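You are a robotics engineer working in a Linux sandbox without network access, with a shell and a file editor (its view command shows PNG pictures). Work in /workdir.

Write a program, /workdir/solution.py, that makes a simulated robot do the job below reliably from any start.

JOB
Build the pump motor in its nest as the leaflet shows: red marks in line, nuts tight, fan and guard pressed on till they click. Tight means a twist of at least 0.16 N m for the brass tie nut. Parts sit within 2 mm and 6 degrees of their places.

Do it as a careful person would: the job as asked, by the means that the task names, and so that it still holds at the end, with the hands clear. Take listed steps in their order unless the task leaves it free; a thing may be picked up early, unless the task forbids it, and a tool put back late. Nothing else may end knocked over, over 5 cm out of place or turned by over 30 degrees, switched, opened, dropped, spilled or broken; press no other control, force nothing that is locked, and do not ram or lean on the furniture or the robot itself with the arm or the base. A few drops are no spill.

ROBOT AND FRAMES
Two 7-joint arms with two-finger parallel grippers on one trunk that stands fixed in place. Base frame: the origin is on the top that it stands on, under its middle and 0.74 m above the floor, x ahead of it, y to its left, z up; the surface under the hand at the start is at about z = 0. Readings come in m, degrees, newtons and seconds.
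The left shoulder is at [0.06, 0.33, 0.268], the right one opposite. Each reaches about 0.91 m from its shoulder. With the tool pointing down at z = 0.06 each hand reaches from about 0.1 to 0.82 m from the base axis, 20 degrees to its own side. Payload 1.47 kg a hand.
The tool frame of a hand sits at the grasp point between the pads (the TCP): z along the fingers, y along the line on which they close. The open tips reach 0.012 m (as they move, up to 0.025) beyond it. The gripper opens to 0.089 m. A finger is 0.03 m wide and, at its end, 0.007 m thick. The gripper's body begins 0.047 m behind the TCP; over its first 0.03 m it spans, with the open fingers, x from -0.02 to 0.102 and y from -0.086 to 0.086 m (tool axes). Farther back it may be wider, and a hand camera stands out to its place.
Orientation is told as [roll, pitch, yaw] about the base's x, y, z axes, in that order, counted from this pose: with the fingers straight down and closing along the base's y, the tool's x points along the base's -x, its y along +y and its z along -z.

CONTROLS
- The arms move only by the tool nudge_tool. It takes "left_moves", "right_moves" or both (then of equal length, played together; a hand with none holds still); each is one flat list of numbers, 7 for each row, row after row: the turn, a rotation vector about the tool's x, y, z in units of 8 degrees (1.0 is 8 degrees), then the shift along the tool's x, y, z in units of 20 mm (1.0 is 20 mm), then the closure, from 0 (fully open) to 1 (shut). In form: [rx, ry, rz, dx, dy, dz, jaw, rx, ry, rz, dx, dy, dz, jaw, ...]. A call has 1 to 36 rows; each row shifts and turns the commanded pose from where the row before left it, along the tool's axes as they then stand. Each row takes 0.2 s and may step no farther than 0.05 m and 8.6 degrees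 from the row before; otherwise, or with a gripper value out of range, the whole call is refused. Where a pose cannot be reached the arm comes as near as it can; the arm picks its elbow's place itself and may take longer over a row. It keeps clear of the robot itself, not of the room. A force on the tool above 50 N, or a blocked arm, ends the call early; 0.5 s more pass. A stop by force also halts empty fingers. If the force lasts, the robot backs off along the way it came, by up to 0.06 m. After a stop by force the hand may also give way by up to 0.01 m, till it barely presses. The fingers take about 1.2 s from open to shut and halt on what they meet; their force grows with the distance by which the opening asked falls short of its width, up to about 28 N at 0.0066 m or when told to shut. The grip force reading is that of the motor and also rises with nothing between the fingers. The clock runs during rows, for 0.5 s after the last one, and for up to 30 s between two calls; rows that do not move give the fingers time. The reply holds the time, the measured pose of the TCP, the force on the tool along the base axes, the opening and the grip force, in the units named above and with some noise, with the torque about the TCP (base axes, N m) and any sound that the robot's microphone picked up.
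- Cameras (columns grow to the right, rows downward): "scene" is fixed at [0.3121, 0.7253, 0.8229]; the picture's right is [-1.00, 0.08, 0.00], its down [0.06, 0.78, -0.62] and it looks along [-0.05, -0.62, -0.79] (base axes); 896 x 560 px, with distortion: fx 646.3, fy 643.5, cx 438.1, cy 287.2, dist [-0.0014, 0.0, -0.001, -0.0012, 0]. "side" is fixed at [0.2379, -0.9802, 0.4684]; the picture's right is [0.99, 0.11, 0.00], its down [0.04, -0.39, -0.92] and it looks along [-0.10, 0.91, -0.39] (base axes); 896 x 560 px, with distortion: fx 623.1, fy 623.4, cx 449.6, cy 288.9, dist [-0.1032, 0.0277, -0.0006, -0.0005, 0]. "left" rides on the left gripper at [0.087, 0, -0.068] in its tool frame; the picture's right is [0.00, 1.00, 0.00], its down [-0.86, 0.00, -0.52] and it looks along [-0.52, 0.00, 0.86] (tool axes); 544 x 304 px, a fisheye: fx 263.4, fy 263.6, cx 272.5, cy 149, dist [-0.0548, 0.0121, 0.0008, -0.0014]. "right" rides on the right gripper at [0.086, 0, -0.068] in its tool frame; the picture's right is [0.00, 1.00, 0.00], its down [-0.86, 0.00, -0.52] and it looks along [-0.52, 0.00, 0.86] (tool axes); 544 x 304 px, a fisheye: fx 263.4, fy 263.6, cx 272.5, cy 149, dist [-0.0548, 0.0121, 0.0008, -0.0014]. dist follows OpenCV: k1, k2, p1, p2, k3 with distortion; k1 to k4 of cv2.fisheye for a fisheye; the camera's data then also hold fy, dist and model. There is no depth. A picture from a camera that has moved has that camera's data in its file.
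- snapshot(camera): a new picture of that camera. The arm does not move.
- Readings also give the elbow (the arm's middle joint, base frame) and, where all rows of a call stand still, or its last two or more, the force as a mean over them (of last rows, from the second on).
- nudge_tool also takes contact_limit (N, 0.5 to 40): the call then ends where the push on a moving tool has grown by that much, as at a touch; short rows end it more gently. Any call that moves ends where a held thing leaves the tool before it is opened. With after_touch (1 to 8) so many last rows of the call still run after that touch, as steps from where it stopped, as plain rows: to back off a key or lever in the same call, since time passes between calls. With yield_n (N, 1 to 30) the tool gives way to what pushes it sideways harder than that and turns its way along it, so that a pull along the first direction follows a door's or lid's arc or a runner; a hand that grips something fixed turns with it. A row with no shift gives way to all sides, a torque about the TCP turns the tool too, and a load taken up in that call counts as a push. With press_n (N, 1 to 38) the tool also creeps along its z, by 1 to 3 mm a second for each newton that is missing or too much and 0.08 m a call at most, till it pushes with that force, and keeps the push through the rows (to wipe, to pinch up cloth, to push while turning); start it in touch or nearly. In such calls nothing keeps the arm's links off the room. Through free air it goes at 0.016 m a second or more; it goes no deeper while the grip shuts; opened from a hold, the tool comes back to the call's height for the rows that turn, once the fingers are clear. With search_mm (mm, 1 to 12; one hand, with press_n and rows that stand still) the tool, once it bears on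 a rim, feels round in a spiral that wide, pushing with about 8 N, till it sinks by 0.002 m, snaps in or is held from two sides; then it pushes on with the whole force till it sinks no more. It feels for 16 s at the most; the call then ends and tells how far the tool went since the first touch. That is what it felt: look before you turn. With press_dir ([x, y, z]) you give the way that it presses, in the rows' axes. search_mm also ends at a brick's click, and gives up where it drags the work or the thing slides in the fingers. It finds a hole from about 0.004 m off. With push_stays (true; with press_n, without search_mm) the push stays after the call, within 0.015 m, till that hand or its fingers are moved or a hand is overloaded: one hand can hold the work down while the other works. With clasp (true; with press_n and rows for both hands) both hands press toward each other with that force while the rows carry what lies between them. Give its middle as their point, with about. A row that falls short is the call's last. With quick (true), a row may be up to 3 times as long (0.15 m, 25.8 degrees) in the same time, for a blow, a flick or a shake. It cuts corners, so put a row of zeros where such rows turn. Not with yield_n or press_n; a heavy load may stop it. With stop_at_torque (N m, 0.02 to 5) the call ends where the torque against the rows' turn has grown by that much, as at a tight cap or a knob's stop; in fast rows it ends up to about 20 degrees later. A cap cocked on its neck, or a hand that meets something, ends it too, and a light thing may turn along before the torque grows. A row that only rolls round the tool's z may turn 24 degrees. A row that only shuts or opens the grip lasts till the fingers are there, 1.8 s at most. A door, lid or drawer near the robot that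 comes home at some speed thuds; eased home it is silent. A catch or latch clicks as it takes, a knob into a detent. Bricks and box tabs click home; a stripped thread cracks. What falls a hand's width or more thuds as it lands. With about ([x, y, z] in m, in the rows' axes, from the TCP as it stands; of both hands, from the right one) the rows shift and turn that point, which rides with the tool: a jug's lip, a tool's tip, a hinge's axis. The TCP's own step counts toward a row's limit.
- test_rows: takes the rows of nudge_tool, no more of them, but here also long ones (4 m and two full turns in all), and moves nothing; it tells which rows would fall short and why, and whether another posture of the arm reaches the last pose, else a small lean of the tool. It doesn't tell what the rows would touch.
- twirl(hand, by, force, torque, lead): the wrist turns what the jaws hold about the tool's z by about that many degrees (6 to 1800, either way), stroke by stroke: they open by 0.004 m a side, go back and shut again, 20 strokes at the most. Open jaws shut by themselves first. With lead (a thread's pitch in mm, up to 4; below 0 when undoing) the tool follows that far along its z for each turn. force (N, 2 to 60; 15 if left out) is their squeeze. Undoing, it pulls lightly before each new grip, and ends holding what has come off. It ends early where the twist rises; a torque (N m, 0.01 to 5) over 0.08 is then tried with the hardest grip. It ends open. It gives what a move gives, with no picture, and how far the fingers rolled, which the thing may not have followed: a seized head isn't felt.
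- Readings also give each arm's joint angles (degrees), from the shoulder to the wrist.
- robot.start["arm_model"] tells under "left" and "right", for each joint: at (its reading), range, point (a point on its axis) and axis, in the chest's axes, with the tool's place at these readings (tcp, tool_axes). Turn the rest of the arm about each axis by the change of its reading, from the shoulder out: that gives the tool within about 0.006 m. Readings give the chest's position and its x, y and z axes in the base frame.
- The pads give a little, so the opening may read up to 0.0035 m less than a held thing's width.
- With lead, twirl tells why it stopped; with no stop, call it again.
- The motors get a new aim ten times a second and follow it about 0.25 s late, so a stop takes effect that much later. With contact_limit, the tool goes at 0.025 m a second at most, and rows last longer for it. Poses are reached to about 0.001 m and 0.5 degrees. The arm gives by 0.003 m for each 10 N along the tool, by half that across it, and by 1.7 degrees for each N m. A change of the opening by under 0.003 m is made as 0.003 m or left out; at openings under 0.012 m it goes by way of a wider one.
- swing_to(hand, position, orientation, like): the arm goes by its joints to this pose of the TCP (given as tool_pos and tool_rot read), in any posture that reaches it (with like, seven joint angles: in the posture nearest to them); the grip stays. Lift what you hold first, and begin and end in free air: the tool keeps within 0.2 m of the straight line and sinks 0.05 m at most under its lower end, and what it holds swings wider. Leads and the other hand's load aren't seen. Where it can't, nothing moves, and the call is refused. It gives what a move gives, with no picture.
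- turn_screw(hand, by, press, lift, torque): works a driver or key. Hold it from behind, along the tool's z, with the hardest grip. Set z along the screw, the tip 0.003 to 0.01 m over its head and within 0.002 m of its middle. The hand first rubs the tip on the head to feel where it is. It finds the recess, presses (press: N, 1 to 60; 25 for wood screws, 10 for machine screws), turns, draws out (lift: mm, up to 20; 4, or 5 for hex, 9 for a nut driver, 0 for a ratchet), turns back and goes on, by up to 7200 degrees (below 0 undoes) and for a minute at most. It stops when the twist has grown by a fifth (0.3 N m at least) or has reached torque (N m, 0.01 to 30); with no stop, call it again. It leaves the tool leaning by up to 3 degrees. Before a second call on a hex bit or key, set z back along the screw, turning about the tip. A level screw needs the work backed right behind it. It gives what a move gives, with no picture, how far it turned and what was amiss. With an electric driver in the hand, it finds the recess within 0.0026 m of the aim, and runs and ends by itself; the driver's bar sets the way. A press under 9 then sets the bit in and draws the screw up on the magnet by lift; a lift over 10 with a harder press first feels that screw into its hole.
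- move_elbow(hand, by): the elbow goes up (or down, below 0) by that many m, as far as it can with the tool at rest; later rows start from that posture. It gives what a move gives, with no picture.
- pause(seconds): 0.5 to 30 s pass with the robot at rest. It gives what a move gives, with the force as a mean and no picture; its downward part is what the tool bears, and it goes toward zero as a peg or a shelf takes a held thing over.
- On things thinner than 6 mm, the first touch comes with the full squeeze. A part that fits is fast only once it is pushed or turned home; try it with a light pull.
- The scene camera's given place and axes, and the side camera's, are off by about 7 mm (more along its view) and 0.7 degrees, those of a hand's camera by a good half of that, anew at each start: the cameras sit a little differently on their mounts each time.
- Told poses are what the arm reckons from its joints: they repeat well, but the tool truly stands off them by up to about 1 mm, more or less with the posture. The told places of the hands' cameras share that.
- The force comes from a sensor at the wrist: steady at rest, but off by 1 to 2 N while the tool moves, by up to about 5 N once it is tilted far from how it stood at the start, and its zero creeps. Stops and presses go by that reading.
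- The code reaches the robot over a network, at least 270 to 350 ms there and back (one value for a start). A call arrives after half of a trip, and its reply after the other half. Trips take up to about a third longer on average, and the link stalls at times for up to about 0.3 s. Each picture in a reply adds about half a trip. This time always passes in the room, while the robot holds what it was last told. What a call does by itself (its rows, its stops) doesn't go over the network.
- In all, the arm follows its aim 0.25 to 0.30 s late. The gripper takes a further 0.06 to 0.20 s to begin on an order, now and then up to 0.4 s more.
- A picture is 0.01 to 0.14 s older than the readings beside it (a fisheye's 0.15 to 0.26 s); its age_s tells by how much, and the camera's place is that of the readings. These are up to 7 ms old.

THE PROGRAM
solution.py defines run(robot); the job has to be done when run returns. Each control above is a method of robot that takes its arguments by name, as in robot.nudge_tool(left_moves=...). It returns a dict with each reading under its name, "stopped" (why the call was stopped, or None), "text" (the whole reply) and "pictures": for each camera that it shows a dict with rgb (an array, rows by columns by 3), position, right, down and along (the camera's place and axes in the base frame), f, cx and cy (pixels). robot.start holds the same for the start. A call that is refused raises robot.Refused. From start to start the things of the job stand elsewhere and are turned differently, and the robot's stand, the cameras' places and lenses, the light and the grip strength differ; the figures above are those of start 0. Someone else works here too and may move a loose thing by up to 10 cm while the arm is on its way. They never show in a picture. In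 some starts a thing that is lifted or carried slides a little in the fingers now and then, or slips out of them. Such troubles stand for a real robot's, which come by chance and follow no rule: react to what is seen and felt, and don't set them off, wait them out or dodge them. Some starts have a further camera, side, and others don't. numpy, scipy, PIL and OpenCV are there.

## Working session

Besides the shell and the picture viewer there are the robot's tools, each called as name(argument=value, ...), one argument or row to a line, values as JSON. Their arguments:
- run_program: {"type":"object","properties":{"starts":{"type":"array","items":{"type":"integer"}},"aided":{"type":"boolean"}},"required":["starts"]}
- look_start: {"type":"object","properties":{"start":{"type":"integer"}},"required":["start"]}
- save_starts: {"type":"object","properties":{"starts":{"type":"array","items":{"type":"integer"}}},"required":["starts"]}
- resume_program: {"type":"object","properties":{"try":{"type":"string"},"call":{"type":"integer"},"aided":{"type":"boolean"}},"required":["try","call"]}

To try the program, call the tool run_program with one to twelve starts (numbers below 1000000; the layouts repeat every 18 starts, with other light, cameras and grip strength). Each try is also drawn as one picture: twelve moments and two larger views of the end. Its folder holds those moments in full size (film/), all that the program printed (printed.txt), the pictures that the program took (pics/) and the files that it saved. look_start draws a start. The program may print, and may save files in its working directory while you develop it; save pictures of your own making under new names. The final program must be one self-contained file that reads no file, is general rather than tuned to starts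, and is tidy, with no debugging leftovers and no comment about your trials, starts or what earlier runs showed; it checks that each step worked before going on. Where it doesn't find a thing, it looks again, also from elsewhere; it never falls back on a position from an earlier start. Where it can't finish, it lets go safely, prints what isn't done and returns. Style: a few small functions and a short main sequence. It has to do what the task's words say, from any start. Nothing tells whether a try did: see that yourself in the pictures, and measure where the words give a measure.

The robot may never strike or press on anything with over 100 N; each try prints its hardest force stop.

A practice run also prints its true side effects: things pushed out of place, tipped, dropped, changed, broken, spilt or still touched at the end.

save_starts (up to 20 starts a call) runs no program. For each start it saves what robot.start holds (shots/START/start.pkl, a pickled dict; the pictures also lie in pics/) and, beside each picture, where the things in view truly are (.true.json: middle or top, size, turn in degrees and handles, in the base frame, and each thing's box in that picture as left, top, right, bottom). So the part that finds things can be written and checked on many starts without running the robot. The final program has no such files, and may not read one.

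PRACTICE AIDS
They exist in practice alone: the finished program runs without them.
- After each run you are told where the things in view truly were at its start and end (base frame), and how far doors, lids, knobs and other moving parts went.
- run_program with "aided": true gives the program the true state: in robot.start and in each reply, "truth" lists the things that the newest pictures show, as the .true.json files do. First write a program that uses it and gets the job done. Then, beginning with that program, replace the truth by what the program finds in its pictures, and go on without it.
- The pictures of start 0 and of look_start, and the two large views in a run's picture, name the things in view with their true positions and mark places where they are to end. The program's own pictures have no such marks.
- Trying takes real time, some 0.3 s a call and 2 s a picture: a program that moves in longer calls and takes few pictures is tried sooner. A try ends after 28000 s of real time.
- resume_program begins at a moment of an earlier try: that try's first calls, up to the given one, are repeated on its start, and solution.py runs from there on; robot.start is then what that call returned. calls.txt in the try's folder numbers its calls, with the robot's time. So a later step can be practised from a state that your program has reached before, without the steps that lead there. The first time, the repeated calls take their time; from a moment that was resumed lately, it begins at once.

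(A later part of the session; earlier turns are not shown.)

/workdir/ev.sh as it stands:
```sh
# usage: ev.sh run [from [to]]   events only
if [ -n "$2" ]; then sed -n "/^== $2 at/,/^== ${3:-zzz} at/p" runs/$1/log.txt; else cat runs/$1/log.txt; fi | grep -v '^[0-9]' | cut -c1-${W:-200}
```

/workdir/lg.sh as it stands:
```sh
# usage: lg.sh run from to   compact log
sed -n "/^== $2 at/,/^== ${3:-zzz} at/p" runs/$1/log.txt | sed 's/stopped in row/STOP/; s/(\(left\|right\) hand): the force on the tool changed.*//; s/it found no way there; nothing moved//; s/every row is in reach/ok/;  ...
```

```bash
cd /workdir; W=135 sh ev.sh 031_start166 s1 s2 | grep -v REFUSED | head -60
```

```text
== s1 at call 239 cpu 93
OVER black left rank 0 lean 0 heading 45 crowd 0.0
CONFIRM 1.83 black [239.8 511.4 0.1] y-0 t0 ERR -0.2,0.4,0.1
CONFIRM 1.72 black [239.6 511.5 0.7] y0 t0 ERR -0.4,0.5,0.7
TAKEN left black [240.2 511.3 133.1] y0 t0 ERR 0.2,0.3,0.1
PRINT Trying again: the black-sealed bearing slipped out of the fingers.
INSPECT black [0.304 0.412] 1.32 black [309.6 393.1 12.7] y96 t90 ERR 0.6,-3.9,16.7 truetilt 90 c[0.309, 0.397, 0.013]
LOCATED black [309.6 393.1 12.7] y96 t90 ERR 0.6,-3.9,16.7 truetilt 90 c[0.309, 0.397, 0.013]
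OVER black left rank 1 lean -5 heading -78 crowd 0.01
CONFIRM 1.02 black [309.2 401.7 12.7] y96 t90 ERR 0.2,4.7,16.7 truetilt 90 c[0.309, 0.397, 0.013]
CONFIRM 0.92 black [309.7 401.4 12.7] y96 t90 ERR 0.7,4.4,16.7 truetilt 90 c[0.309, 0.397, 0.013]
PRINT Trying again: the black-sealed bearing lies otherwise than it seemed.
OVER black left rank 1 lean -20 heading 79 crowd 0.0
CONFIRM 0.94 black [309.7 393.6 12.7] y97 t90 ERR 0.7,-3.4,16.7 truetilt 90 c[0.309, 0.397, 0.013]
CONFIRM 0.88 black [309.6 393.3 12.7] y97 t90 ERR 0.6,-3.7,16.7 truetilt 90 c[0.309, 0.397, 0.013]
PRINT Trying again: the black-sealed bearing lies otherwise than it seemed.
OVER black left rank 1 lean -5 heading -76 crowd 0.01
CONFIRM 1.01 black [305.5 401.4 12.7] y97 t90 ERR -3.5,4.4,16.7 truetilt 90 c[0.309, 0.397, 0.013]
CONFIRM 0.98 black [307.1 402.3 12.7] y95 t90 ERR -1.9,5.3,16.7 truetilt 90 c[0.309, 0.397, 0.013]
PRINT Trying again: the black-sealed bearing lies otherwise than it seemed.
OVER black left rank 1 lean -5 heading -66 crowd 0.01
CONFIRM 1.04 black [308.3 402.5 12.7] y95 t90 ERR -0.7,5.5,16.7 truetilt 90 c[0.309, 0.397, 0.013]
CONFIRM 0.95 black [308.7 401.2 12.7] y94 t90 ERR -0.3,4.2,16.7 truetilt 90 c[0.309, 0.397, 0.013]
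PRINT Trying again: the black-sealed bearing lies otherwise than it seemed.
OVER black left rank 1 lean -15 heading 96 crowd 0.0
CONFIRM 1.03 black [310.0 392.3 12.7] y94 t90 ERR 1.0,-4.7,16.7 truetilt 90 c[0.309, 0.397, 0.013]
CONFIRM 0.96 black [310.3 392.5 12.7] y95 t90 ERR 1.3,-4.5,16.7 truetilt 90 c[0.309, 0.397, 0.013]
PRINT Trying again: the black-sealed bearing lies otherwise than it seemed.
OVER black left rank 2 lean 0 heading 120 crowd 0.0
CONFIRM 1.39 black [307.4 400.5 12.7] y92 t90 ERR -1.6,3.5,16.7 truetilt 90 c[0.309, 0.397, 0.013]
CONFIRM 1.20 black [308.1 400.2 12.7] y92 t90 ERR -0.9,3.2,16.7 truetilt 90 c[0.309, 0.397, 0.013]
PRINT Trying again: the black-sealed bearing lies otherwise than it seemed.
OVER black left rank 1 lean -20 heading 90 crowd 0.0
CONFIRM 0.92 black [308.5 393.5 12.7] y92 t90 ERR -0.5,-3.5,16.7 truetilt 90 c[0.309, 0.397, 0.013]
CONFIRM 0.89 black [309.8 393.1 12.7] y92 t90 ERR 0.8,-3.9,16.7 truetilt 90 c[0.309, 0.397, 0.013]
PRINT Trying again: the black-sealed bearing lies otherwise than it seemed.
OVER black left rank 2 lean 35 heading -75 crowd 0.01
CONFIRM 1.67 black [308.0 393.1 12.7] y92 t90 ERR -1.0,-3.9,16.7 truetilt 90 c[0.309, 0.397, 0.013]
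CONFIRM 1.36 black [308.3 393.4 12.7] y92 t90 ERR -0.7,-3.6,16.7 truetilt 90 c[0.309, 0.397, 0.013]
TAKEN left black [309.0 393.2 146.1] y-81 t90 ERR 0.0,-3.8,16.1 truetilt 90 c[0.309, 0.397, 0.146]
INSPECT black [ 0.38 -0.07] 1.33 black [383.1 -74.0 12.7] y132 t90 ERR 3.1,-2.0,15.7 truetilt 90 c[0.38, -0.072, 0.013]
LOCATED black [383.1 -74.0 12.7] y132 t90 ERR 3.1,-2.0,15.7 truetilt 90 c[0.38, -0.072, 0.013]
OVER black left rank 1 lean -20 heading -52 crowd 0.0
CONFIRM 0.89 black [378.3 -68.1 12.7] y132 t90 ERR -1.7,3.9,15.7 truetilt 90 c[0.38, -0.072, 0.013]
CONFIRM 0.81 black [378.3 -68.2 12.7] y132 t90 ERR -1.7,3.8,15.7 truetilt 90 c[0.38, -0.072, 0.013]
TAKEN left black [376.8 -67.4 146.0] y-52 t90 ERR -1.2,3.6,16.0 truetilt 90 c[0.378, -0.071, 0.146]
INSPECT black [ 0.4  -0.13] 1.83 black [399.0 -129.5 0.0] y0 t0 ERR 1.0,0.5,0.0
LOCATED black [399.0 -129.5 0.0] y0 t0 ERR 1.0,0.5,0.0
OVER black right rank 0 lean 0 heading 30 crowd 0.0
CONFIRM 1.71 black [399.3 -130.6 0.1] y-0 t0 ERR 1.3,-0.6,0.1
CONFIRM 1.36 black [399.7 -132.0 0.1] y0 t0 ERR 1.7,-2.0,0.1
TAKEN right black [399.2 -131.4 130.8] y0 t0 ERR 0.2,-0.4,-0.2
MOTOR 0.65 [0.1 0.6] 3.5
MOTOR 0.44 [ 0.8 -0.7] 3.2
HOME [206.4  90.2  50. ]
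MOTOR 0.67 [0.2 0.3] 0.2
SEATED black True TRUE shiel 0.3,-0.7 z10 y-1 t0; black 0.3,-0.7 z21 y-52 t0
== s2 at call 439 cpu 109
```

```bash
cd /workdir; sh lg.sh 031_start166 s11 s12 | grep -E '^(OVER|CONFIRM|PRINT|INSP|TAKEN)|contact=5|snap' | cut -c1-140 | head -75
```

```text
OVER rod right rank 0 lean -10 heading 10 crowd 0.45
837 snap right takerod
CONFIRM 1.18 rod [284.8 -300.3 3.5] y11 t10 ERR 0.6,-1.7,0.2 y0.8
840 snap right takerod
CONFIRM 1.06 rod [284.8 -300.7 3.5] y11 t10 ERR 0.6,-2.1,0.2 y0.9
841 1807.4 nudge r contact=5 p[288.6 -299.5 39.4] r[0.0 -9.6 -168.9] F[0.6 -1.0 0.2] g54.7
842 1809.2 nudge r contact=5 p[289.0 -299.9 33.9] r[-0.1 -9.6 -168.9] F[-0.1 -1.0 1.3] g54.7  STOP 4
PRINT Trying again: the fingers didn't get round the piston rod.
OVER rod right rank 0 lean 10 heading -169 crowd 0.39
849 snap right takerod
CONFIRM 1.16 rod [283.6 -298.0 3.6] y10 t10 ERR -0.6,0.6,0.3 y0.3
852 snap right takerod
CONFIRM 1.14 rod [283.6 -297.7 3.4] y12 t10 ERR -0.6,0.9,0.1 y1.5
853 1827.1 nudge r contact=5 p[288.3 -296.6 39.6] r[0.2 9.9 12.0] F[0.1 0.1 0.6] g55.2 q[-20 -18 32 168 15 38 166]
854 1828.9 nudge r contact=5 p[288.4 -297.4 34.7] r[0.2 9.8 11.9] F[0.9 0.1 -0.8] g54.7 q[-20 -16 33 168 15 37 166] STOP 4
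PRINT Trying again: the fingers didn't get round the piston rod.
OVER rod left rank 0 lean -10 heading 12 crowd 0.46
866 snap left takerod
CONFIRM 1.22 rod [285.5 -298.4 3.5] y10 t10 ERR 1.3,0.2,0.2 y-0.3
869 snap left takerod
CONFIRM 1.13 rod [285.6 -298.4 4.2] y10 t10 ERR 1.4,0.2,0.9 y-0.3
870 1858.2 nudge l contact=5 p[290.1 -297.9 40.8] r[-0.7 -9.5 -170.0] F[0.3 -0.5 0.6] g54.7
871 1860.3 nudge l contact=5 p[289.7 -297.9 33.4] r[-0.3 -9.4 -170.6] F[0.3 0.3 1.2] g54.7  STOP 5
PRINT Trying again: the fingers didn't close on the piston rod.
881 snap left insprod
INSPECT rod [ 0.287 -0.298] 1.36 rod [286.0 -298.6 3.5] y13 t10 ERR -0.0,0.0,0.2 y0.1
OVER rod right rank 0 lean -10 heading 13 crowd 0.43
892 snap right takerod
CONFIRM 1.18 rod [286.1 -300.2 3.5] y14 t10 ERR 0.1,-1.6,0.2 y1.5
895 snap right takerod
CONFIRM 1.06 rod [286.2 -300.5 3.6] y15 t10 ERR 0.2,-1.9,0.3 y1.7
896 1903.1 nudge r contact=5 p[290.4 -299.0 40.2] r[-0.4 -9.4 -165.2] F[0.9 -0.9 0.7] g54.7
897 1905.2 nudge r contact=5 p[290.5 -299.6 33.7] r[-0.5 -9.5 -165.7] F[-0.3 -0.7 1.2] g54.7  STOP 5
PRINT Trying again: the fingers didn't get round the piston rod.
OVER rod left rank 0 lean 10 heading -165 crowd 0.35
908 snap left takerod
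CONFIRM 1.22 rod [285.8 -298.6 3.7] y13 t10 ERR -0.2,0.1,0.4 y-0.1
911 snap left takerod
CONFIRM 1.16 rod [285.7 -298.4 3.8] y14 t10 ERR -0.3,0.2,0.5 y1.0
912 1935.5 nudge l contact=5 p[290.1 -297.9 40.7] r[0.3 9.6 14.2] F[0.9 -0.4 2.1] g54.7
913 1936.8 nudge l contact=5 p[290.5 -297.3 39.6] r[0.3 9.4 14.2] F[1.8 0.1 -0.9] g54.7  STOP 3
PRINT Trying again: the fingers didn't get round the piston rod.
OVER rod left rank 0 lean -10 heading 14 crowd 0.46
920 snap left takerod
CONFIRM 1.23 rod [286.6 -298.7 3.9] y13 t10 ERR 0.6,-0.1,0.6 y-0.2
923 snap left takerod
CONFIRM 1.14 rod [286.5 -298.7 3.4] y13 t10 ERR 0.5,-0.1,0.1 y-0.2
924 1955.5 nudge l contact=5 p[291.2 -297.5 40.6] r[0.0 -9.6 -167.2] F[0.6 -0.4 0.3] g54.7
925 1957.6 nudge l contact=5 p[291.1 -297.5 33.4] r[0.0 -9.6 -167.2] F[0.3 0.3 1.4] g54.7  STOP 5
PRINT Trying again: the fingers didn't get round the piston rod.
OVER rod left rank 0 lean 10 heading -167 crowd 0.4
932 snap left takerod
CONFIRM 1.18 rod [285.8 -298.5 3.3] y13 t10 ERR -0.2,0.1,-0.0 y-0.4
935 snap left takerod
CONFIRM 1.16 rod [285.8 -298.4 3.2] y13 t10 ERR -0.2,0.2,-0.1 y-0.4
936 1976.5 nudge l contact=5 p[290.2 -297.9 38.6] r[0.2 9.6 12.3] F[0.4 -0.3 0.1] g54.7
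937 1978.2 nudge l contact=5 p[290.3 -298.0 33.2] r[0.1 9.6 12.3] F[0.6 -0.4 4.1] g55.2
PRINT Trying again: the fingers didn't get round the piston rod.
OVER rod right rank 0 lean 10 heading -167 crowd 0.43
947 snap right takerod
CONFIRM 1.22 rod [284.6 -298.2 3.3] y13 t10 ERR -1.4,0.4,0.0 y0.5
950 snap right takerod
CONFIRM 1.09 rod [284.7 -297.8 3.3] y14 t10 ERR -1.3,0.8,-0.0 y1.0
951 2004.3 nudge r contact=5 p[288.5 -296.2 40.1] r[0.1 9.7 13.2] F[0.6 -0.7 0.4] g54.7 q[-19 -18 32 168 15 38 165] STOP 10
PRINT Trying again: the fingers didn't get round the piston rod.
OVER rod right rank 1 lean 5 heading 14 crowd 0.34
959 snap right takerod
CONFIRM 1.23 rod [286.1 -300.4 3.1] y15 t10 ERR 0.1,-1.8,-0.2 y2.2
962 snap right takerod
CONFIRM 1.02 rod [286.3 -301.2 3.1] y14 t10 ERR 0.3,-2.6,-0.2 y1.4
963 2025.1 nudge r contact=5 p[293.3 -299.5 35.1] r[-0.5 5.2 -165.7] F[0.1 -0.2 0.5] g54.7
964 2027.0 nudge r contact=5 p[293.0 -299.8 27.6] r[-0.1 5.8 -165.2] F[0.2 -0.2 1.0] g54.7  STOP 4
TAKEN right rod [326.1 -294.8 101.8] y14 t10 ERR -0.0,-0.5,98.5 y3.5
973 snap right asiderod
OVER rod right rank 0 lean -10 heading 45 crowd 0.0
```

```bash
cd /workdir && ls src && wc -l src/* && cat src/p0* src/p3_parts* src/p4*
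```

```text
p0_head.py
p1_view.py
p2_fit.py
p3_parts.py
p3z_rec.py
p4_arm.py
p5_cell.py
p6_see.py
p7_plan.py
p8_do.py
   102 src/p0_head.py
   163 src/p1_view.py
   125 src/p2_fit.py
   223 src/p3_parts.py
   123 src/p3z_rec.py
   223 src/p4_arm.py
   282 src/p5_cell.py
   198 src/p6_see.py
   213 src/p7_plan.py
   347 src/p8_do.py
  1999 total
"""Builds the pump motor in its nest, part by part, as the leaflet shows."""
import copy
import functools
import itertools
import re
from dataclasses import dataclass, field, replace

import cv2
import numpy as np
from numpy.linalg import inv, norm
from scipy import ndimage
from scipy.spatial.transform import Rotation

MM = 0.001
UP = np.array([0.0, 0.0, 1.0])


class Mishap(Exception):
    """Something went otherwise than planned; the step can be tried again."""


class Trouble(Exception):
    """The job can't go on."""


# ---------------------------------------------------------------- geometry

def turn(axis, degrees):
    """The rotation by so many degrees about a unit axis."""
    return cv2.Rodrigues(np.radians(degrees) * np.asarray(axis, float))[0]


def wrap(degrees, period=360.0):
    return (degrees + period / 2) % period - period / 2


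def direction(degrees):
    return np.array([np.cos(np.radians(degrees)), np.sin(np.radians(degrees)), 0.0])


def bearing(vector):
    return float(np.degrees(np.arctan2(vector[1], vector[0])))


def apart(a, b):
    """The distance of two points as seen from above."""
    return float(np.hypot(a[0] - b[0], a[1] - b[1]))


def frame(position=(0, 0, 0), axes=np.eye(3)):
    pose = np.eye(4)
    pose[:3, :3], pose[:3, 3] = axes, position
    return pose


def upright(position, yaw=0.0):
    return frame(position, turn(UP, yaw))


def shifted(pose, shift):
    return frame(pose[:3, 3] + shift, pose[:3, :3])


def backed(pose, distance):
    return pose @ frame([0, 0, -distance])


def carry(pose, points):
    """Points of a frame, told in the frame that its pose is given in. Many poses give many sets of points."""
    origin = pose[:3, 3] if pose.ndim == 2 else pose[:, None, :3, 3]
    return np.asarray(points, float) @ pose[..., :3, :3].swapaxes(-1, -2) + origin


def motions(values):
    """Many poses from shifts (mm) and rotation vectors (degrees)."""
    poses = np.tile(np.eye(4), (len(values), 1, 1))
    poses[:, :3, :3], poses[:, :3, 3] = Rotation.from_rotvec(values[:, 3:], degrees=True).as_matrix(), values[:, :3] * MM
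    return poses


def lattice(x=(0,), y=(0,), z=(0,), roll=(0,), pitch=(0,), yaw=(0,)):
    """The poses for all combinations of these shifts (mm) and turns (degrees)."""
    return motions(np.array(list(itertools.product(x, y, z, roll, pitch, yaw)), float))


def yaw_of(pose):
    return bearing(pose[:3, 0])


def tilt_of(pose):
    return float(np.degrees(np.arccos(np.clip(pose[2, 2], -1, 1))))


def lean_of(up):
    """The pitch of a hand from the way up as told in its own frame."""
    return float(np.degrees(np.arctan2(up[0], -up[2])))


def tool_pose(position, heading, pitch=0.0):
    """Fingers down, the camera toward the heading, the fingers pitched toward the camera."""
    return frame(position, turn(UP, heading) @ turn([0, 1, 0], -pitch) @ np.diag([1.0, -1.0, -1.0]))


# ---------------------------------------------------------------- the parts and their places

ANY_WAY = tuple(range(0, 360, 15))
ACROSS_STUDS = (90, 270)


def tube(colour, radii, heights, at=(0, 0)):
    return *at, *radii, *heights, colour


@dataclass(eq=False)
class Kind:
    """A kind of part, in mm, in a frame at its foot: x toward the red marks, y along the studs."""
    name: str
    tubes: list             # upright tubes that fill it out: x, y, inner and outer radius, bottom, top, colour
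    outline: np.ndarray     # its sharp edges as seen from above
    width: float            # between the pads
    tips: float             # the height of the fingertips on it
    band: tuple             # the heights between which the pads can hold it
    ledge: float = -99      # the top of a wider portion that the fingers have to stay above
    middle: float = 0       # x of the point between the pads
    headings: tuple = ANY_WAY
    period: int = 0         # the turn after which it looks the same; 0 if it is round
    reversible: bool = False
    hole: int = SHADOW      # the colour that shows through it
    rest: np.ndarray = field(default_factory=frame)     # how it lies on the bench
    underside: np.ndarray = None                        # its edges from below, if it looks much the same from there

    @property
    def height(self):
        return max(each[5] for each in self.tubes) * MM

    @property
    def radius(self):
        return max(np.hypot(x, y) + outer for x, y, _, outer, *_ in self.tubes) * MM

    def skin(self):
        """Points on the outside of its tubes, at most about 8 mm apart."""
        return MM * np.array([np.array([x, y, z]) + outer * direction(degrees)
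                              for x, y, _, outer, bottom, top, _ in self.tubes
                              for z in np.linspace(bottom, top, 2 + int((top - bottom) / 12))
                              for degrees in np.arange(0, 360, 90 if outer < 6 else 30 if outer < 18 else 15)])

    def tipped(self, tilt):
        """The ways in which it may lie on the bench with its axis at a tilt."""
        turns = [turn([0, 1, 0], tilt) @ turn(UP, spin) for spin in range(0, self.period if tilt < 180 else 0, 90) or [0]]
        return [frame(-np.min(self.skin @ axes[2]) * UP, axes) for axes in turns]

    @property
    def standing(self):
        """Its usual way of lying, and ways of leaning on something."""
        return [self.rest] + self.tipped(30)

    @property
    def any_way(self):
        return self.standing + self.tipped(90) + ([] if self.reversible else self.tipped(180))


def rims(z, *radii):
    return np.concatenate([rim(radius, z) for radius in radii])


def ring(name, radii, colours, height, tips, hole=SHADOW):
    tubes = [tube(colour, pair, (0, height)) for colour, pair in zip(colours, itertools.pairwise(radii))]
    return Kind(name, tubes, rims(height, *radii), 2 * radii[-1], tips, (0, height), reversible=True, hole=hole)


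SHIELD = Kind(
    "end shield",
    [tube(METAL, (0, 31), (0, 22))] + [tube(METAL, (0, radius), (0, top), (0, side * y)) for side in (1, -1)
                                       for radius, top, y in ((11, 10, 33), (11.5, 10, 42), (3, 77, 44))],
    np.concatenate([rims(22, 31, 28.8), rim(24.9, 18), rims(16, 16, 14), rim(6.8, 6),
                    mirrored(edge((11, 34), (11, 50), 10), edge((8, 53), (3, 53), 10), signs=ALL_ROUND)]),
    width=62, tips=11, band=(4, 22), headings=ACROSS_STUDS, period=180)
BEARING = ring("black-sealed bearing", (5, 7.6, 10.4, 12.7), (METAL, BLACK, METAL), 8, tips=2.8)
STATOR = Kind(
    "stator", [tube(BLACK, (17, 28), (8, 38.2)), tube(COPPER, (19.3, 24), (0, 46.5))],
    np.concatenate([rim(27.9, 38.2), rims(47, 19.3, 22.1)]), width=56, tips=20, band=(8, 38), reversible=True)
ROTOR = Kind(
    "rotor", [tube(METAL, (0, 15.2), (13, 39)), tube(METAL, (0, 5), (0, 105))], np.concatenate([rim(15.15, 39), rim(4.7, 105)]),
    width=10, tips=83, band=(45, 105), ledge=44)
SPACER = ring("brass spacer", (5.2, 7.85), (BRASS,), 15, tips=8)
CRANKCASE = Kind(
    "crankcase",
    [tube(METAL, (9, 31), (0, 28))] + [tube(METAL, radii, heights, (x, side * y)) for side in (1, -1) for radii, heights, x, y in (
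        ((0, 10), (16, 28), 0, 32), ((3.1, 10.5), (16, 28), 0, 43.5), ((0, 2), (17, 25), -33, 17.3), ((0, 2), (17, 25), -40, 17.3),
        ((0, 3), (17, 45), -46.4, 16.5), ((0, 3), (17, 45), -46.4, 11), ((0, 3), (17, 38), -46.4, 3.5))],
    np.concatenate([rims(28, 28.7, 16, 14), rim(9, 21), mirrored(
        rim(31.1, 28, span=(0, 65)), rim(31.1, 28, span=(112, 140)), rim(3.1, 28, middle=(0, 44)),
        edge((10, 33), (10, 50), 28), edge((7, 53), (-7, 53), 28), edge((-10, 50), (-10, 33), 28),
        edge((-30, 15.5), (-42, 15.5), 25), edge((-28, 19), (-42, 19), 25), edge((-48.8, 0), (-48.8, 7), 38),
        edge((-43.6, 0), (-43.6, 7), 38), edge((-49, 18), (-49, 9), 45), edge((-43.8, 9), (-43.8, 18), 45),
        edge((-44, 19.2), (-49, 19.2), 45))]),
    width=80, tips=17, band=(14, 28), middle=-9, headings=ACROSS_STUDS, period=360)
NUT = Kind(
    "brass tie nut", [tube(BRASS, (2.8, 10.3), (4, 14)), tube(BRASS, (3.6, 6.7), (0, 4))], rims(14, 10.3, 2.8),
    width=20.6, tips=4, band=(4, 14), underside=np.concatenate([rim(10.3, 4), rims(0, 6.7, 3.6)]))
ECCENTRIC = Kind(
    "eccentric",
    [tube(BLACK, (0, radius), (1, 8), (x, side * y)) for side in (1, -1)
     for radius, x, y in ((9, 9, 12), (9, 14, 5), (7, 1, 10))]
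    + [tube(BLACK, (4.8, 13), (1, 8), (-1, 0)), tube(METAL, (6, 10), (8, 16), (-3, 0)), tube(METAL, (4.8, 7), (0, 16))]
    + [tube(RED, (0, 2.3), (1, 8.5), (x, 0)) for x in (18.5, 22)],
    np.concatenate([rim(10, 16, middle=(-3, 0)), rim(4.8, 16), mirrored(
        rim(24, 8, span=(0, 62)), edge((8.8, 21.4), (-6, 13), 8), *(edge((x, 2), (x + 5, 2), 8.3) for x in (17, 17.8, 18.6)))]),
    width=20, tips=9.5, band=(9, 16), ledge=8, middle=-3, period=360)
RED_BEARING = ring("red-sealed bearing", (9.9, 12, 14, 15.75), (METAL, RED, METAL), 8, tips=2.5, hole=SHADE)
ROD = Kind(
    "piston rod",
    [tube(METAL, (16.7, 19.3), (0, 8))] + [tube(METAL, (0, 4.6), (1, 7), (x, 0)) for x in (-23, -30, -37, -44, -51)]
    + [tube(COPPER, (0, 2.7), (4 - half, 4 + half), (-57, y)) for y, half in ((-14, 9), (-7, 15), (0, 17), (7, 15), (14, 9))],
    np.concatenate([rim(19.2, 8, span=(-155, 155)), rim(16.7, 8), mirrored(
        edge((-22, 4.6), (-50, 4.6), 7), edge((-54.2, 0), (-54.2, 5), 20.7), edge((-59.6, 5), (-59.6, 0), 20.7))]),
    width=39, tips=2.2, band=(0, 8), headings=(0, 180), period=360, reversible=True, hole=SHADE,
    rest=frame(3.3 * MM * UP, turn([0, 1, 0], 9.6)))
COLLAR = ring("blue collar", (5, 10.9), (BLUE,), 10, tips=2.5)
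FAN = Kind(
    "fan", [tube(METAL, (4.75, 24.4), (0, 14))],
    rims(14, 24.4, 22.4, 10, 4.75), width=48.8, tips=4, band=(0, 14), reversible=True)
GUARD = Kind(
    "guard",
    [tube(BLACK, (25.2, 31.9), (51, 54.4)), tube(BLACK, (0, 11.9), (51, 66))]
    + [tube(BLACK, radii, (51, 52.8)) for radii in ((15.3, 17.3), (20.4, 22.3))]
    + [tube(BLACK, (0, 3), (0, 52), 30 * direction(degrees)[:2]) for degrees in range(45, 360, 90)],
    np.concatenate([rims(54.4, 31.9, 25.2), rim(11.9, 66),
                    mirrored(edge((10.5, 8.4), (18.5, 16.4), 53), edge((16.4, 18.5), (8.4, 10.5), 53), signs=ALL_ROUND)]),
    width=24, tips=56, band=(55, 66), ledge=54.4, period=90, hole=SHADE)


@dataclass(eq=False, frozen=True)
class Thing:
    """A part and where it is."""
    kind: Kind
    pose: np.ndarray

    @property
    def position(self):
        return self.pose[:3, 3]

    @property
    def centre(self):
        return carry(self.pose, self.kind.height / 2 * UP)

    @property
    def flipped(self):
        return Thing(self.kind, self.pose @ frame((self.kind.skin[:, 2].min() + self.kind.height) * UP, turn([1, 0, 0], 180)))

    @property
    def outline(self):
        """Its edges as seen from above, or None if it lies on its side."""
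        return self.kind.outline if self.aslant < 60 else self.kind.underside if self.aslant > 150 else None

    @property
    def levelled(self):
        return Thing(self.kind, upright(self.position * [1, 1, 0], yaw_of(self.pose)) @ self.kind.rest)

    @property
    def aslant(self):
        """By how many degrees it is off its usual way of lying."""
        return float(np.degrees(np.arccos(np.clip(self.pose[2, :3] @ self.kind.rest[2, :3], -1, 1))))

    @property
    def plain(self):
        """Whether it lies on the bare bench in its usual way."""
        return self.aslant < 3.5 and self.position[2] - self.kind.rest[2, 3] < 2 * MM

    @property
    def possible(self):
        """Whether it stays above the bench."""
        return bool(self.balls[:, 2].min() > -5 * MM)

    def balls(self):
        return np.column_stack([carry(self.pose, self.kind.skin), np.full(len(self.kind.skin), 2 * MM)])

    def cylinders(self):
        """Upright cylinders round it: x, y, radius, bottom, top."""
        tilt, rows = np.radians(tilt_of(self.pose)), []
        for x, y, _, outer, bottom, top, _ in self.kind.tubes:
            count = 1 + int((top - bottom) * np.sin(tilt) / 8)
            length = (top - bottom) / count
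            half = length / 2 * abs(np.cos(tilt)) + outer * np.sin(tilt)
            for z in bottom + length * (np.arange(count) + 0.5):
                at = carry(self.pose, np.array([x, y, z]) * MM) / MM
                rows.append((*at[:2], np.hypot(outer, length / 2 * np.sin(tilt)), at[2] - half, at[2] + half))
        return np.array(rows) * MM


@dataclass(eq=False)
class Step:
    """A step of the leaflet. Places are in mm, in the frame of the motor on the bench."""
    kind: Kind
    place: tuple            # of the part's foot when it is home
    entry: float            # the height of its foot where it first meets the motor
    drop: float = 0         # how far short of home the fingers let it go
    headings: tuple = ANY_WAY

    @property
    def seat(self):
        return upright(np.array(self.place) * MM)


NUT_STEPS = [Step(NUT, (0, y, 78), 87, drop=4.6) for y in (44, -44)]
ECCENTRIC_STEP = Step(ECCENTRIC, (0, 0, 80), 122)
STEPS = [
    Step(SHIELD, (0, 0, 10), 18, headings=ACROSS_STUDS),
    Step(BEARING, (0, 0, 21), 26, drop=2.3, headings=ACROSS_STUDS),
    Step(STATOR, (0, 0, 18), 32, headings=ACROSS_STUDS),
    Step(ROTOR, (0, 0, 17), 54),
    Step(SPACER, (0, 0, 56), 122, drop=2),
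    Step(CRANKCASE, (0, 0, 51), 72),
    *NUT_STEPS,
    Step(BEARING, (0, 0, 72), 122, drop=4.3),
    ECCENTRIC_STEP,
    Step(RED_BEARING, (-3, 0, 88), 96),
    Step(ROD, (-3, 0, 88), 97),
    Step(COLLAR, (0, 0, 96), 122),
    Step(FAN, (0, 0, 106), 122),
    Step(GUARD, (0, 0, 74), 82),
]

# ---------------------------------------------------------------- hand and arm

WIDEST = 0.089
CAMERA = np.array([0.087, 0.0, -0.068])
TOLD_ZERO = np.diag([-1.0, 1.0, -1.0])


def tip_reach(gap):
    """How far the fingertips stand beyond the TCP at an opening; they swing on 57 mm links."""
    return 0.0253 - 0.057 + np.sqrt(0.057 ** 2 - (gap / 2 - 0.0085) ** 2)


def finger_boxes(gap):
    """The corners of boxes round the pads and the links behind them, in the tool frame."""
    tip, half = tip_reach(gap), gap / 2
    boxes = [((-15.5, 15.5), (0, 7.5), (-40, 0.5)), ((-10, 10), (0, 14), (-45, -9)), ((-10, 10), (0, 45), (-70, -42))]
    return [np.array([(x * MM, side * (half + y * MM), tip + z * MM) for x, y, z in itertools.product(*box)])
            for side in (1, -1) for box in boxes]


@functools.cache
def hand_balls(gap):
    """Balls (x, y, z, radius) that fill out the hand, in the tool frame."""
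    finger = [(x, 3.5, z, 4) for x in (-11.5, -4, 4, 11.5) for z in (-4, -14, -28)]
    finger += [(0, 7, -16, 7), (0, 7, -30, 9), (0, 18, -48, 12), (0, 36, -66, 13)]
    body = [(0, y, -70, 26) for y in (-27, 0, 27)] + [(0, y, -120, 37) for y in (-18, 18)]
    body += [(0, 0, -170, 42), (0, 0, -230, 48), (58, 0, -102, 12), (89, 0, -81, 20), (-48, 0, -91, 17), (-48, 0, -110, 17)]
    finger = np.array(finger) * MM + [0, gap / 2, tip_reach(gap), 0]
    return np.concatenate([finger, finger * [1, -1, 1, 1], np.array(body) * MM])


def hand_shape(gap, load=None):
    return np.concatenate([hand_balls(round(gap, 3)), load.balls]) if load else hand_balls(round(gap, 3))


def moved_balls(pose, balls):
    return np.column_stack([carry(pose, balls[:, :3]), balls[:, 3]])


class Arm:
    """One arm: its readings, its kinematics and its plain moves."""

    def __init__(self, cell, name):
        self.cell, self.name = cell, name
        start = cell.robot.start
        model = start["arm_model"][name]
        chest = frame(start["chest position"], np.array(start["chest axes"]).T)
        self.at, self.limits = np.array(model["at"]), np.array(model["range"])
        self.points, self.axes = carry(chest, model["point"]), np.array(model["axis"]) @ chest[:3, :3].T
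        self.tool = chest @ frame(model["tcp"], np.array(model["tool_axes"]).T)
        self.shoulder = self.points[0]
        self.side = np.sign(self.shoulder[1])
        self.asked_gap = WIDEST
        self.mount = inv(self.pose) @ told_place(start["pictures"][name])
        self.held, self.way = None, []      # the part in the tool's frame; the points that lead back up to free air
        self.source = None                  # the way by which the held part was taken
        self.parked = self.gripping = False

    def read(self, what):
        return self.cell.reading[f"{self.name}_{what}"]

    @property
    def pose(self):
        turned = Rotation.from_euler("xyz", self.read("tool_rot"), degrees=True)
        return frame(self.read("tool_pos"), turned.as_matrix() @ TOLD_ZERO)

    @property
    def joints(self):
        return np.array(self.read("joint angles"))

    @property
    def gap(self):
        return self.read("finger_gap")

    @property
    def load(self):
        """The held part where it is now."""
        return Thing(self.held.kind, self.pose @ self.held.pose)

    @property
    def shape(self):
        return hand_shape(self.asked_gap, self.held)

    def off(self, pose):
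        return norm(self.pose[:3, 3] - pose[:3, 3])

    def chain(self, joints):
        """The tool's pose, and each joint's point and axis, at these joint angles."""
        moved, points, axes = np.eye(4), [], []
        for point, axis, change in zip(self.points, self.axes, joints - self.at):
            points.append(carry(moved, point))
            axes.append(moved[:3, :3] @ axis)
            turned = turn(axis, change)
            moved = moved @ frame(point - turned @ point, turned)
        return moved @ self.tool, np.array(points), np.array(axes)

    def solve(self, pose, joints):
        """Joint angles for a pose, from a first guess whose third joint stays; or None."""
        free = [0, 1, 3, 4, 5, 6]
        for _ in range(20):
            tool, points, axes = self.chain(joints)
            miss = np.r_[pose[:3, 3] - tool[:3, 3], 0.3 * cv2.Rodrigues(pose[:3, :3] @ tool[:3, :3].T)[0][:, 0]]
            if norm(miss) < 0.3 * MM:
                return wrap(joints - self.limits.mean(1)) + self.limits.mean(1)
            slopes = np.c_[np.cross(axes, tool[:3, 3] - points), 0.3 * axes][free]
            step = np.degrees(np.linalg.solve(slopes @ slopes.T + 1e-5 * np.eye(6), slopes @ miss))
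            joints[free] += step * min(1.0, 25 / np.abs(step).max())
        return None

    def posture(self, pose, swivels=(0, 25, -25), leaning=-68):
        """Joint angles for a pose, well within their ranges and with the upper arm leaning back no more than so; or None."""
        if norm(carry(pose, [0, 0, -0.247]) - self.shoulder) > 0.71:
            return None
        toward, sense = bearing(pose[:3, 3] - self.shoulder), np.sign(self.axes[0, 2])
        roll = sense * wrap(toward - yaw_of(pose))
        for swivel in swivels:
            joints = self.solve(pose, np.array([sense * toward - swivel, 0, swivel, 120, 0, 60, roll]))
            if joints is not None:
                spare = np.minimum(joints - self.limits[:, 0], self.limits[:, 1] - joints)
                if np.all(spare > [5, 5, 5, 0.5 if swivel else 2, 75, 5, 10]) and joints[1] > leaning and joints[3] > 42:
                    return joints
        return None

    def balls(self, joints, shape=None):
        """Balls that fill out the hand with its load, and balls for the sides of the elbow and for the links."""
        tool, points, axes = self.chain(joints)
        shoulder, elbow, wrist = points[1], points[3], points[5]
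        links = [(*(elbow + side * 0.075 * axes[3]), 0.065) for side in (1, -1)]
        links += [(*(a + t * (b - a)), 0.065) for a, b in ((shoulder, elbow), (elbow, wrist)) for t in (0.33, 0.66, 1)]
        return moved_balls(tool, self.shape if shape is None else shape), np.array(links)

    def cylinders(self, joints):
        """Cylinders for the room that this arm claims from the other."""
        balls = np.concatenate(self.balls(joints))
        return around(balls[balls[:, 3] > 0.005] + [0, 0, 0, 0.04])

    def swing(self, pose, joints):
        told = Rotation.from_matrix(pose[:3, :3] @ TOLD_ZERO).as_euler("xyz", degrees=True)
        self.parked = False
        return self.cell.call("swing_to", hand=self.name, position=pose[:3, 3].tolist(),
                              orientation=told.tolist(), like=joints.tolist())

    def rows(self, start, pose, step, most_turn=8):
        """Rows for a straight move."""
        shift = pose[:3, 3] - start[:3, 3]
        spin = np.degrees(cv2.Rodrigues(start[:3, :3].T @ pose[:3, :3])[0][:, 0])
        count = int(np.clip(np.ceil(norm(shift) / step), max(1, np.ceil(norm(spin) / most_turn)), 30))
        rows, axes = [], start[:3, :3]
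        for _ in range(count):
            rows += [*(spin / count / 8), *(axes.T @ shift / count / 0.02), self.closure]
            axes = axes @ turn(spin / count, 1)
        return [float(value) for value in rows]

    @property
    def closure(self):
        return 1.0 if self.gripping else float(np.clip(1 - self.asked_gap / WIDEST, 0, 1))

    def still(self, count):
        return [0.0, 0.0, 0.0, 0.0, 0.0, 0.0, self.closure] * count

    def nudge(self, rows, **options):
        return self.cell.call("nudge_tool", **{f"{self.name}_moves": rows}, **options)

    def move(self, pose, step=0.04, rest=0, **options):
        return self.nudge(self.rows(self.pose, pose, step) + self.still(rest), **options)

    def rise(self, height, step=0.04, **options):
        return self.move(shifted(self.pose, height * UP), step, **options)

    def can_follow(self, poses, *row):
        rows = [value for start, end in itertools.pairwise([self.pose, *poses]) for value in self.rows(start, end, *row)]
        return "fall short" not in self.cell.robot.test_rows(**{f"{self.name}_moves": rows})["text"]

    def may_follow(self, joints, poses):
        """False where it can be told from here that the arm couldn't follow some poses from a posture."""
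        sweep = [self.chain(each)[0] for each in np.linspace(self.joints, joints, 10)[1:]]
        return self.can_follow(sweep + poses, 1, 90) or not self.can_follow(sweep, 1, 90)

    def descend(self, poses):
        """Follows poses down from free air, and keeps the way back."""
        for pose in poses:
            self.way.insert(0, self.pose[:3, 3])
            stopped = self.off(pose) > 2 * MM and self.move(pose, 5 * MM, contact_limit=10)["stopped"]
            if stopped or self.off(pose) > 5 * MM:
                raise Mishap(f"the {self.name} hand was held up on its way down")

    def withdraw(self, but=0):
        """Goes back up to free air the way it came, but for its last so many legs."""
        while len(self.way) > but:
            pose = frame(self.way[0], self.pose[:3, :3])
            for _ in range(2):
                if self.off(pose) < 2 * MM or not self.move(pose, 0.015)["stopped"]:
                    break
            self.way.pop(0)

    def open_to(self, gap):
        self.asked_gap, self.gripping, self.held = min(gap, WIDEST), False, None
        return self.nudge(self.still(1))

    def grip(self):
        self.gripping = True
        self.nudge(self.still(2))
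        self.asked_gap = self.gap

    def check_hold(self):
        """Notices when the held part has slipped out."""
        if self.held and self.gap < self.asked_gap - 4 * MM:
            load, held, self.held = self.load, self.held, None
            self.nudge(self.still(6))
            self.asked_gap = self.gap
            if self.gap < 3 * MM or self.way:
                self.cell.lost.append(load)
                self.open_to(load.kind.width * MM + 0.006)
                raise Mishap(f"the {load.kind.name} slipped out of the fingers")
            self.held = held

    def look(self):
        """A picture from the hand's camera, once the arm has come to rest."""
        self.nudge(self.still(1))
        picture = self.cell.robot.snapshot(camera=self.name)["pictures"][self.name]
        return View(picture, self)
```

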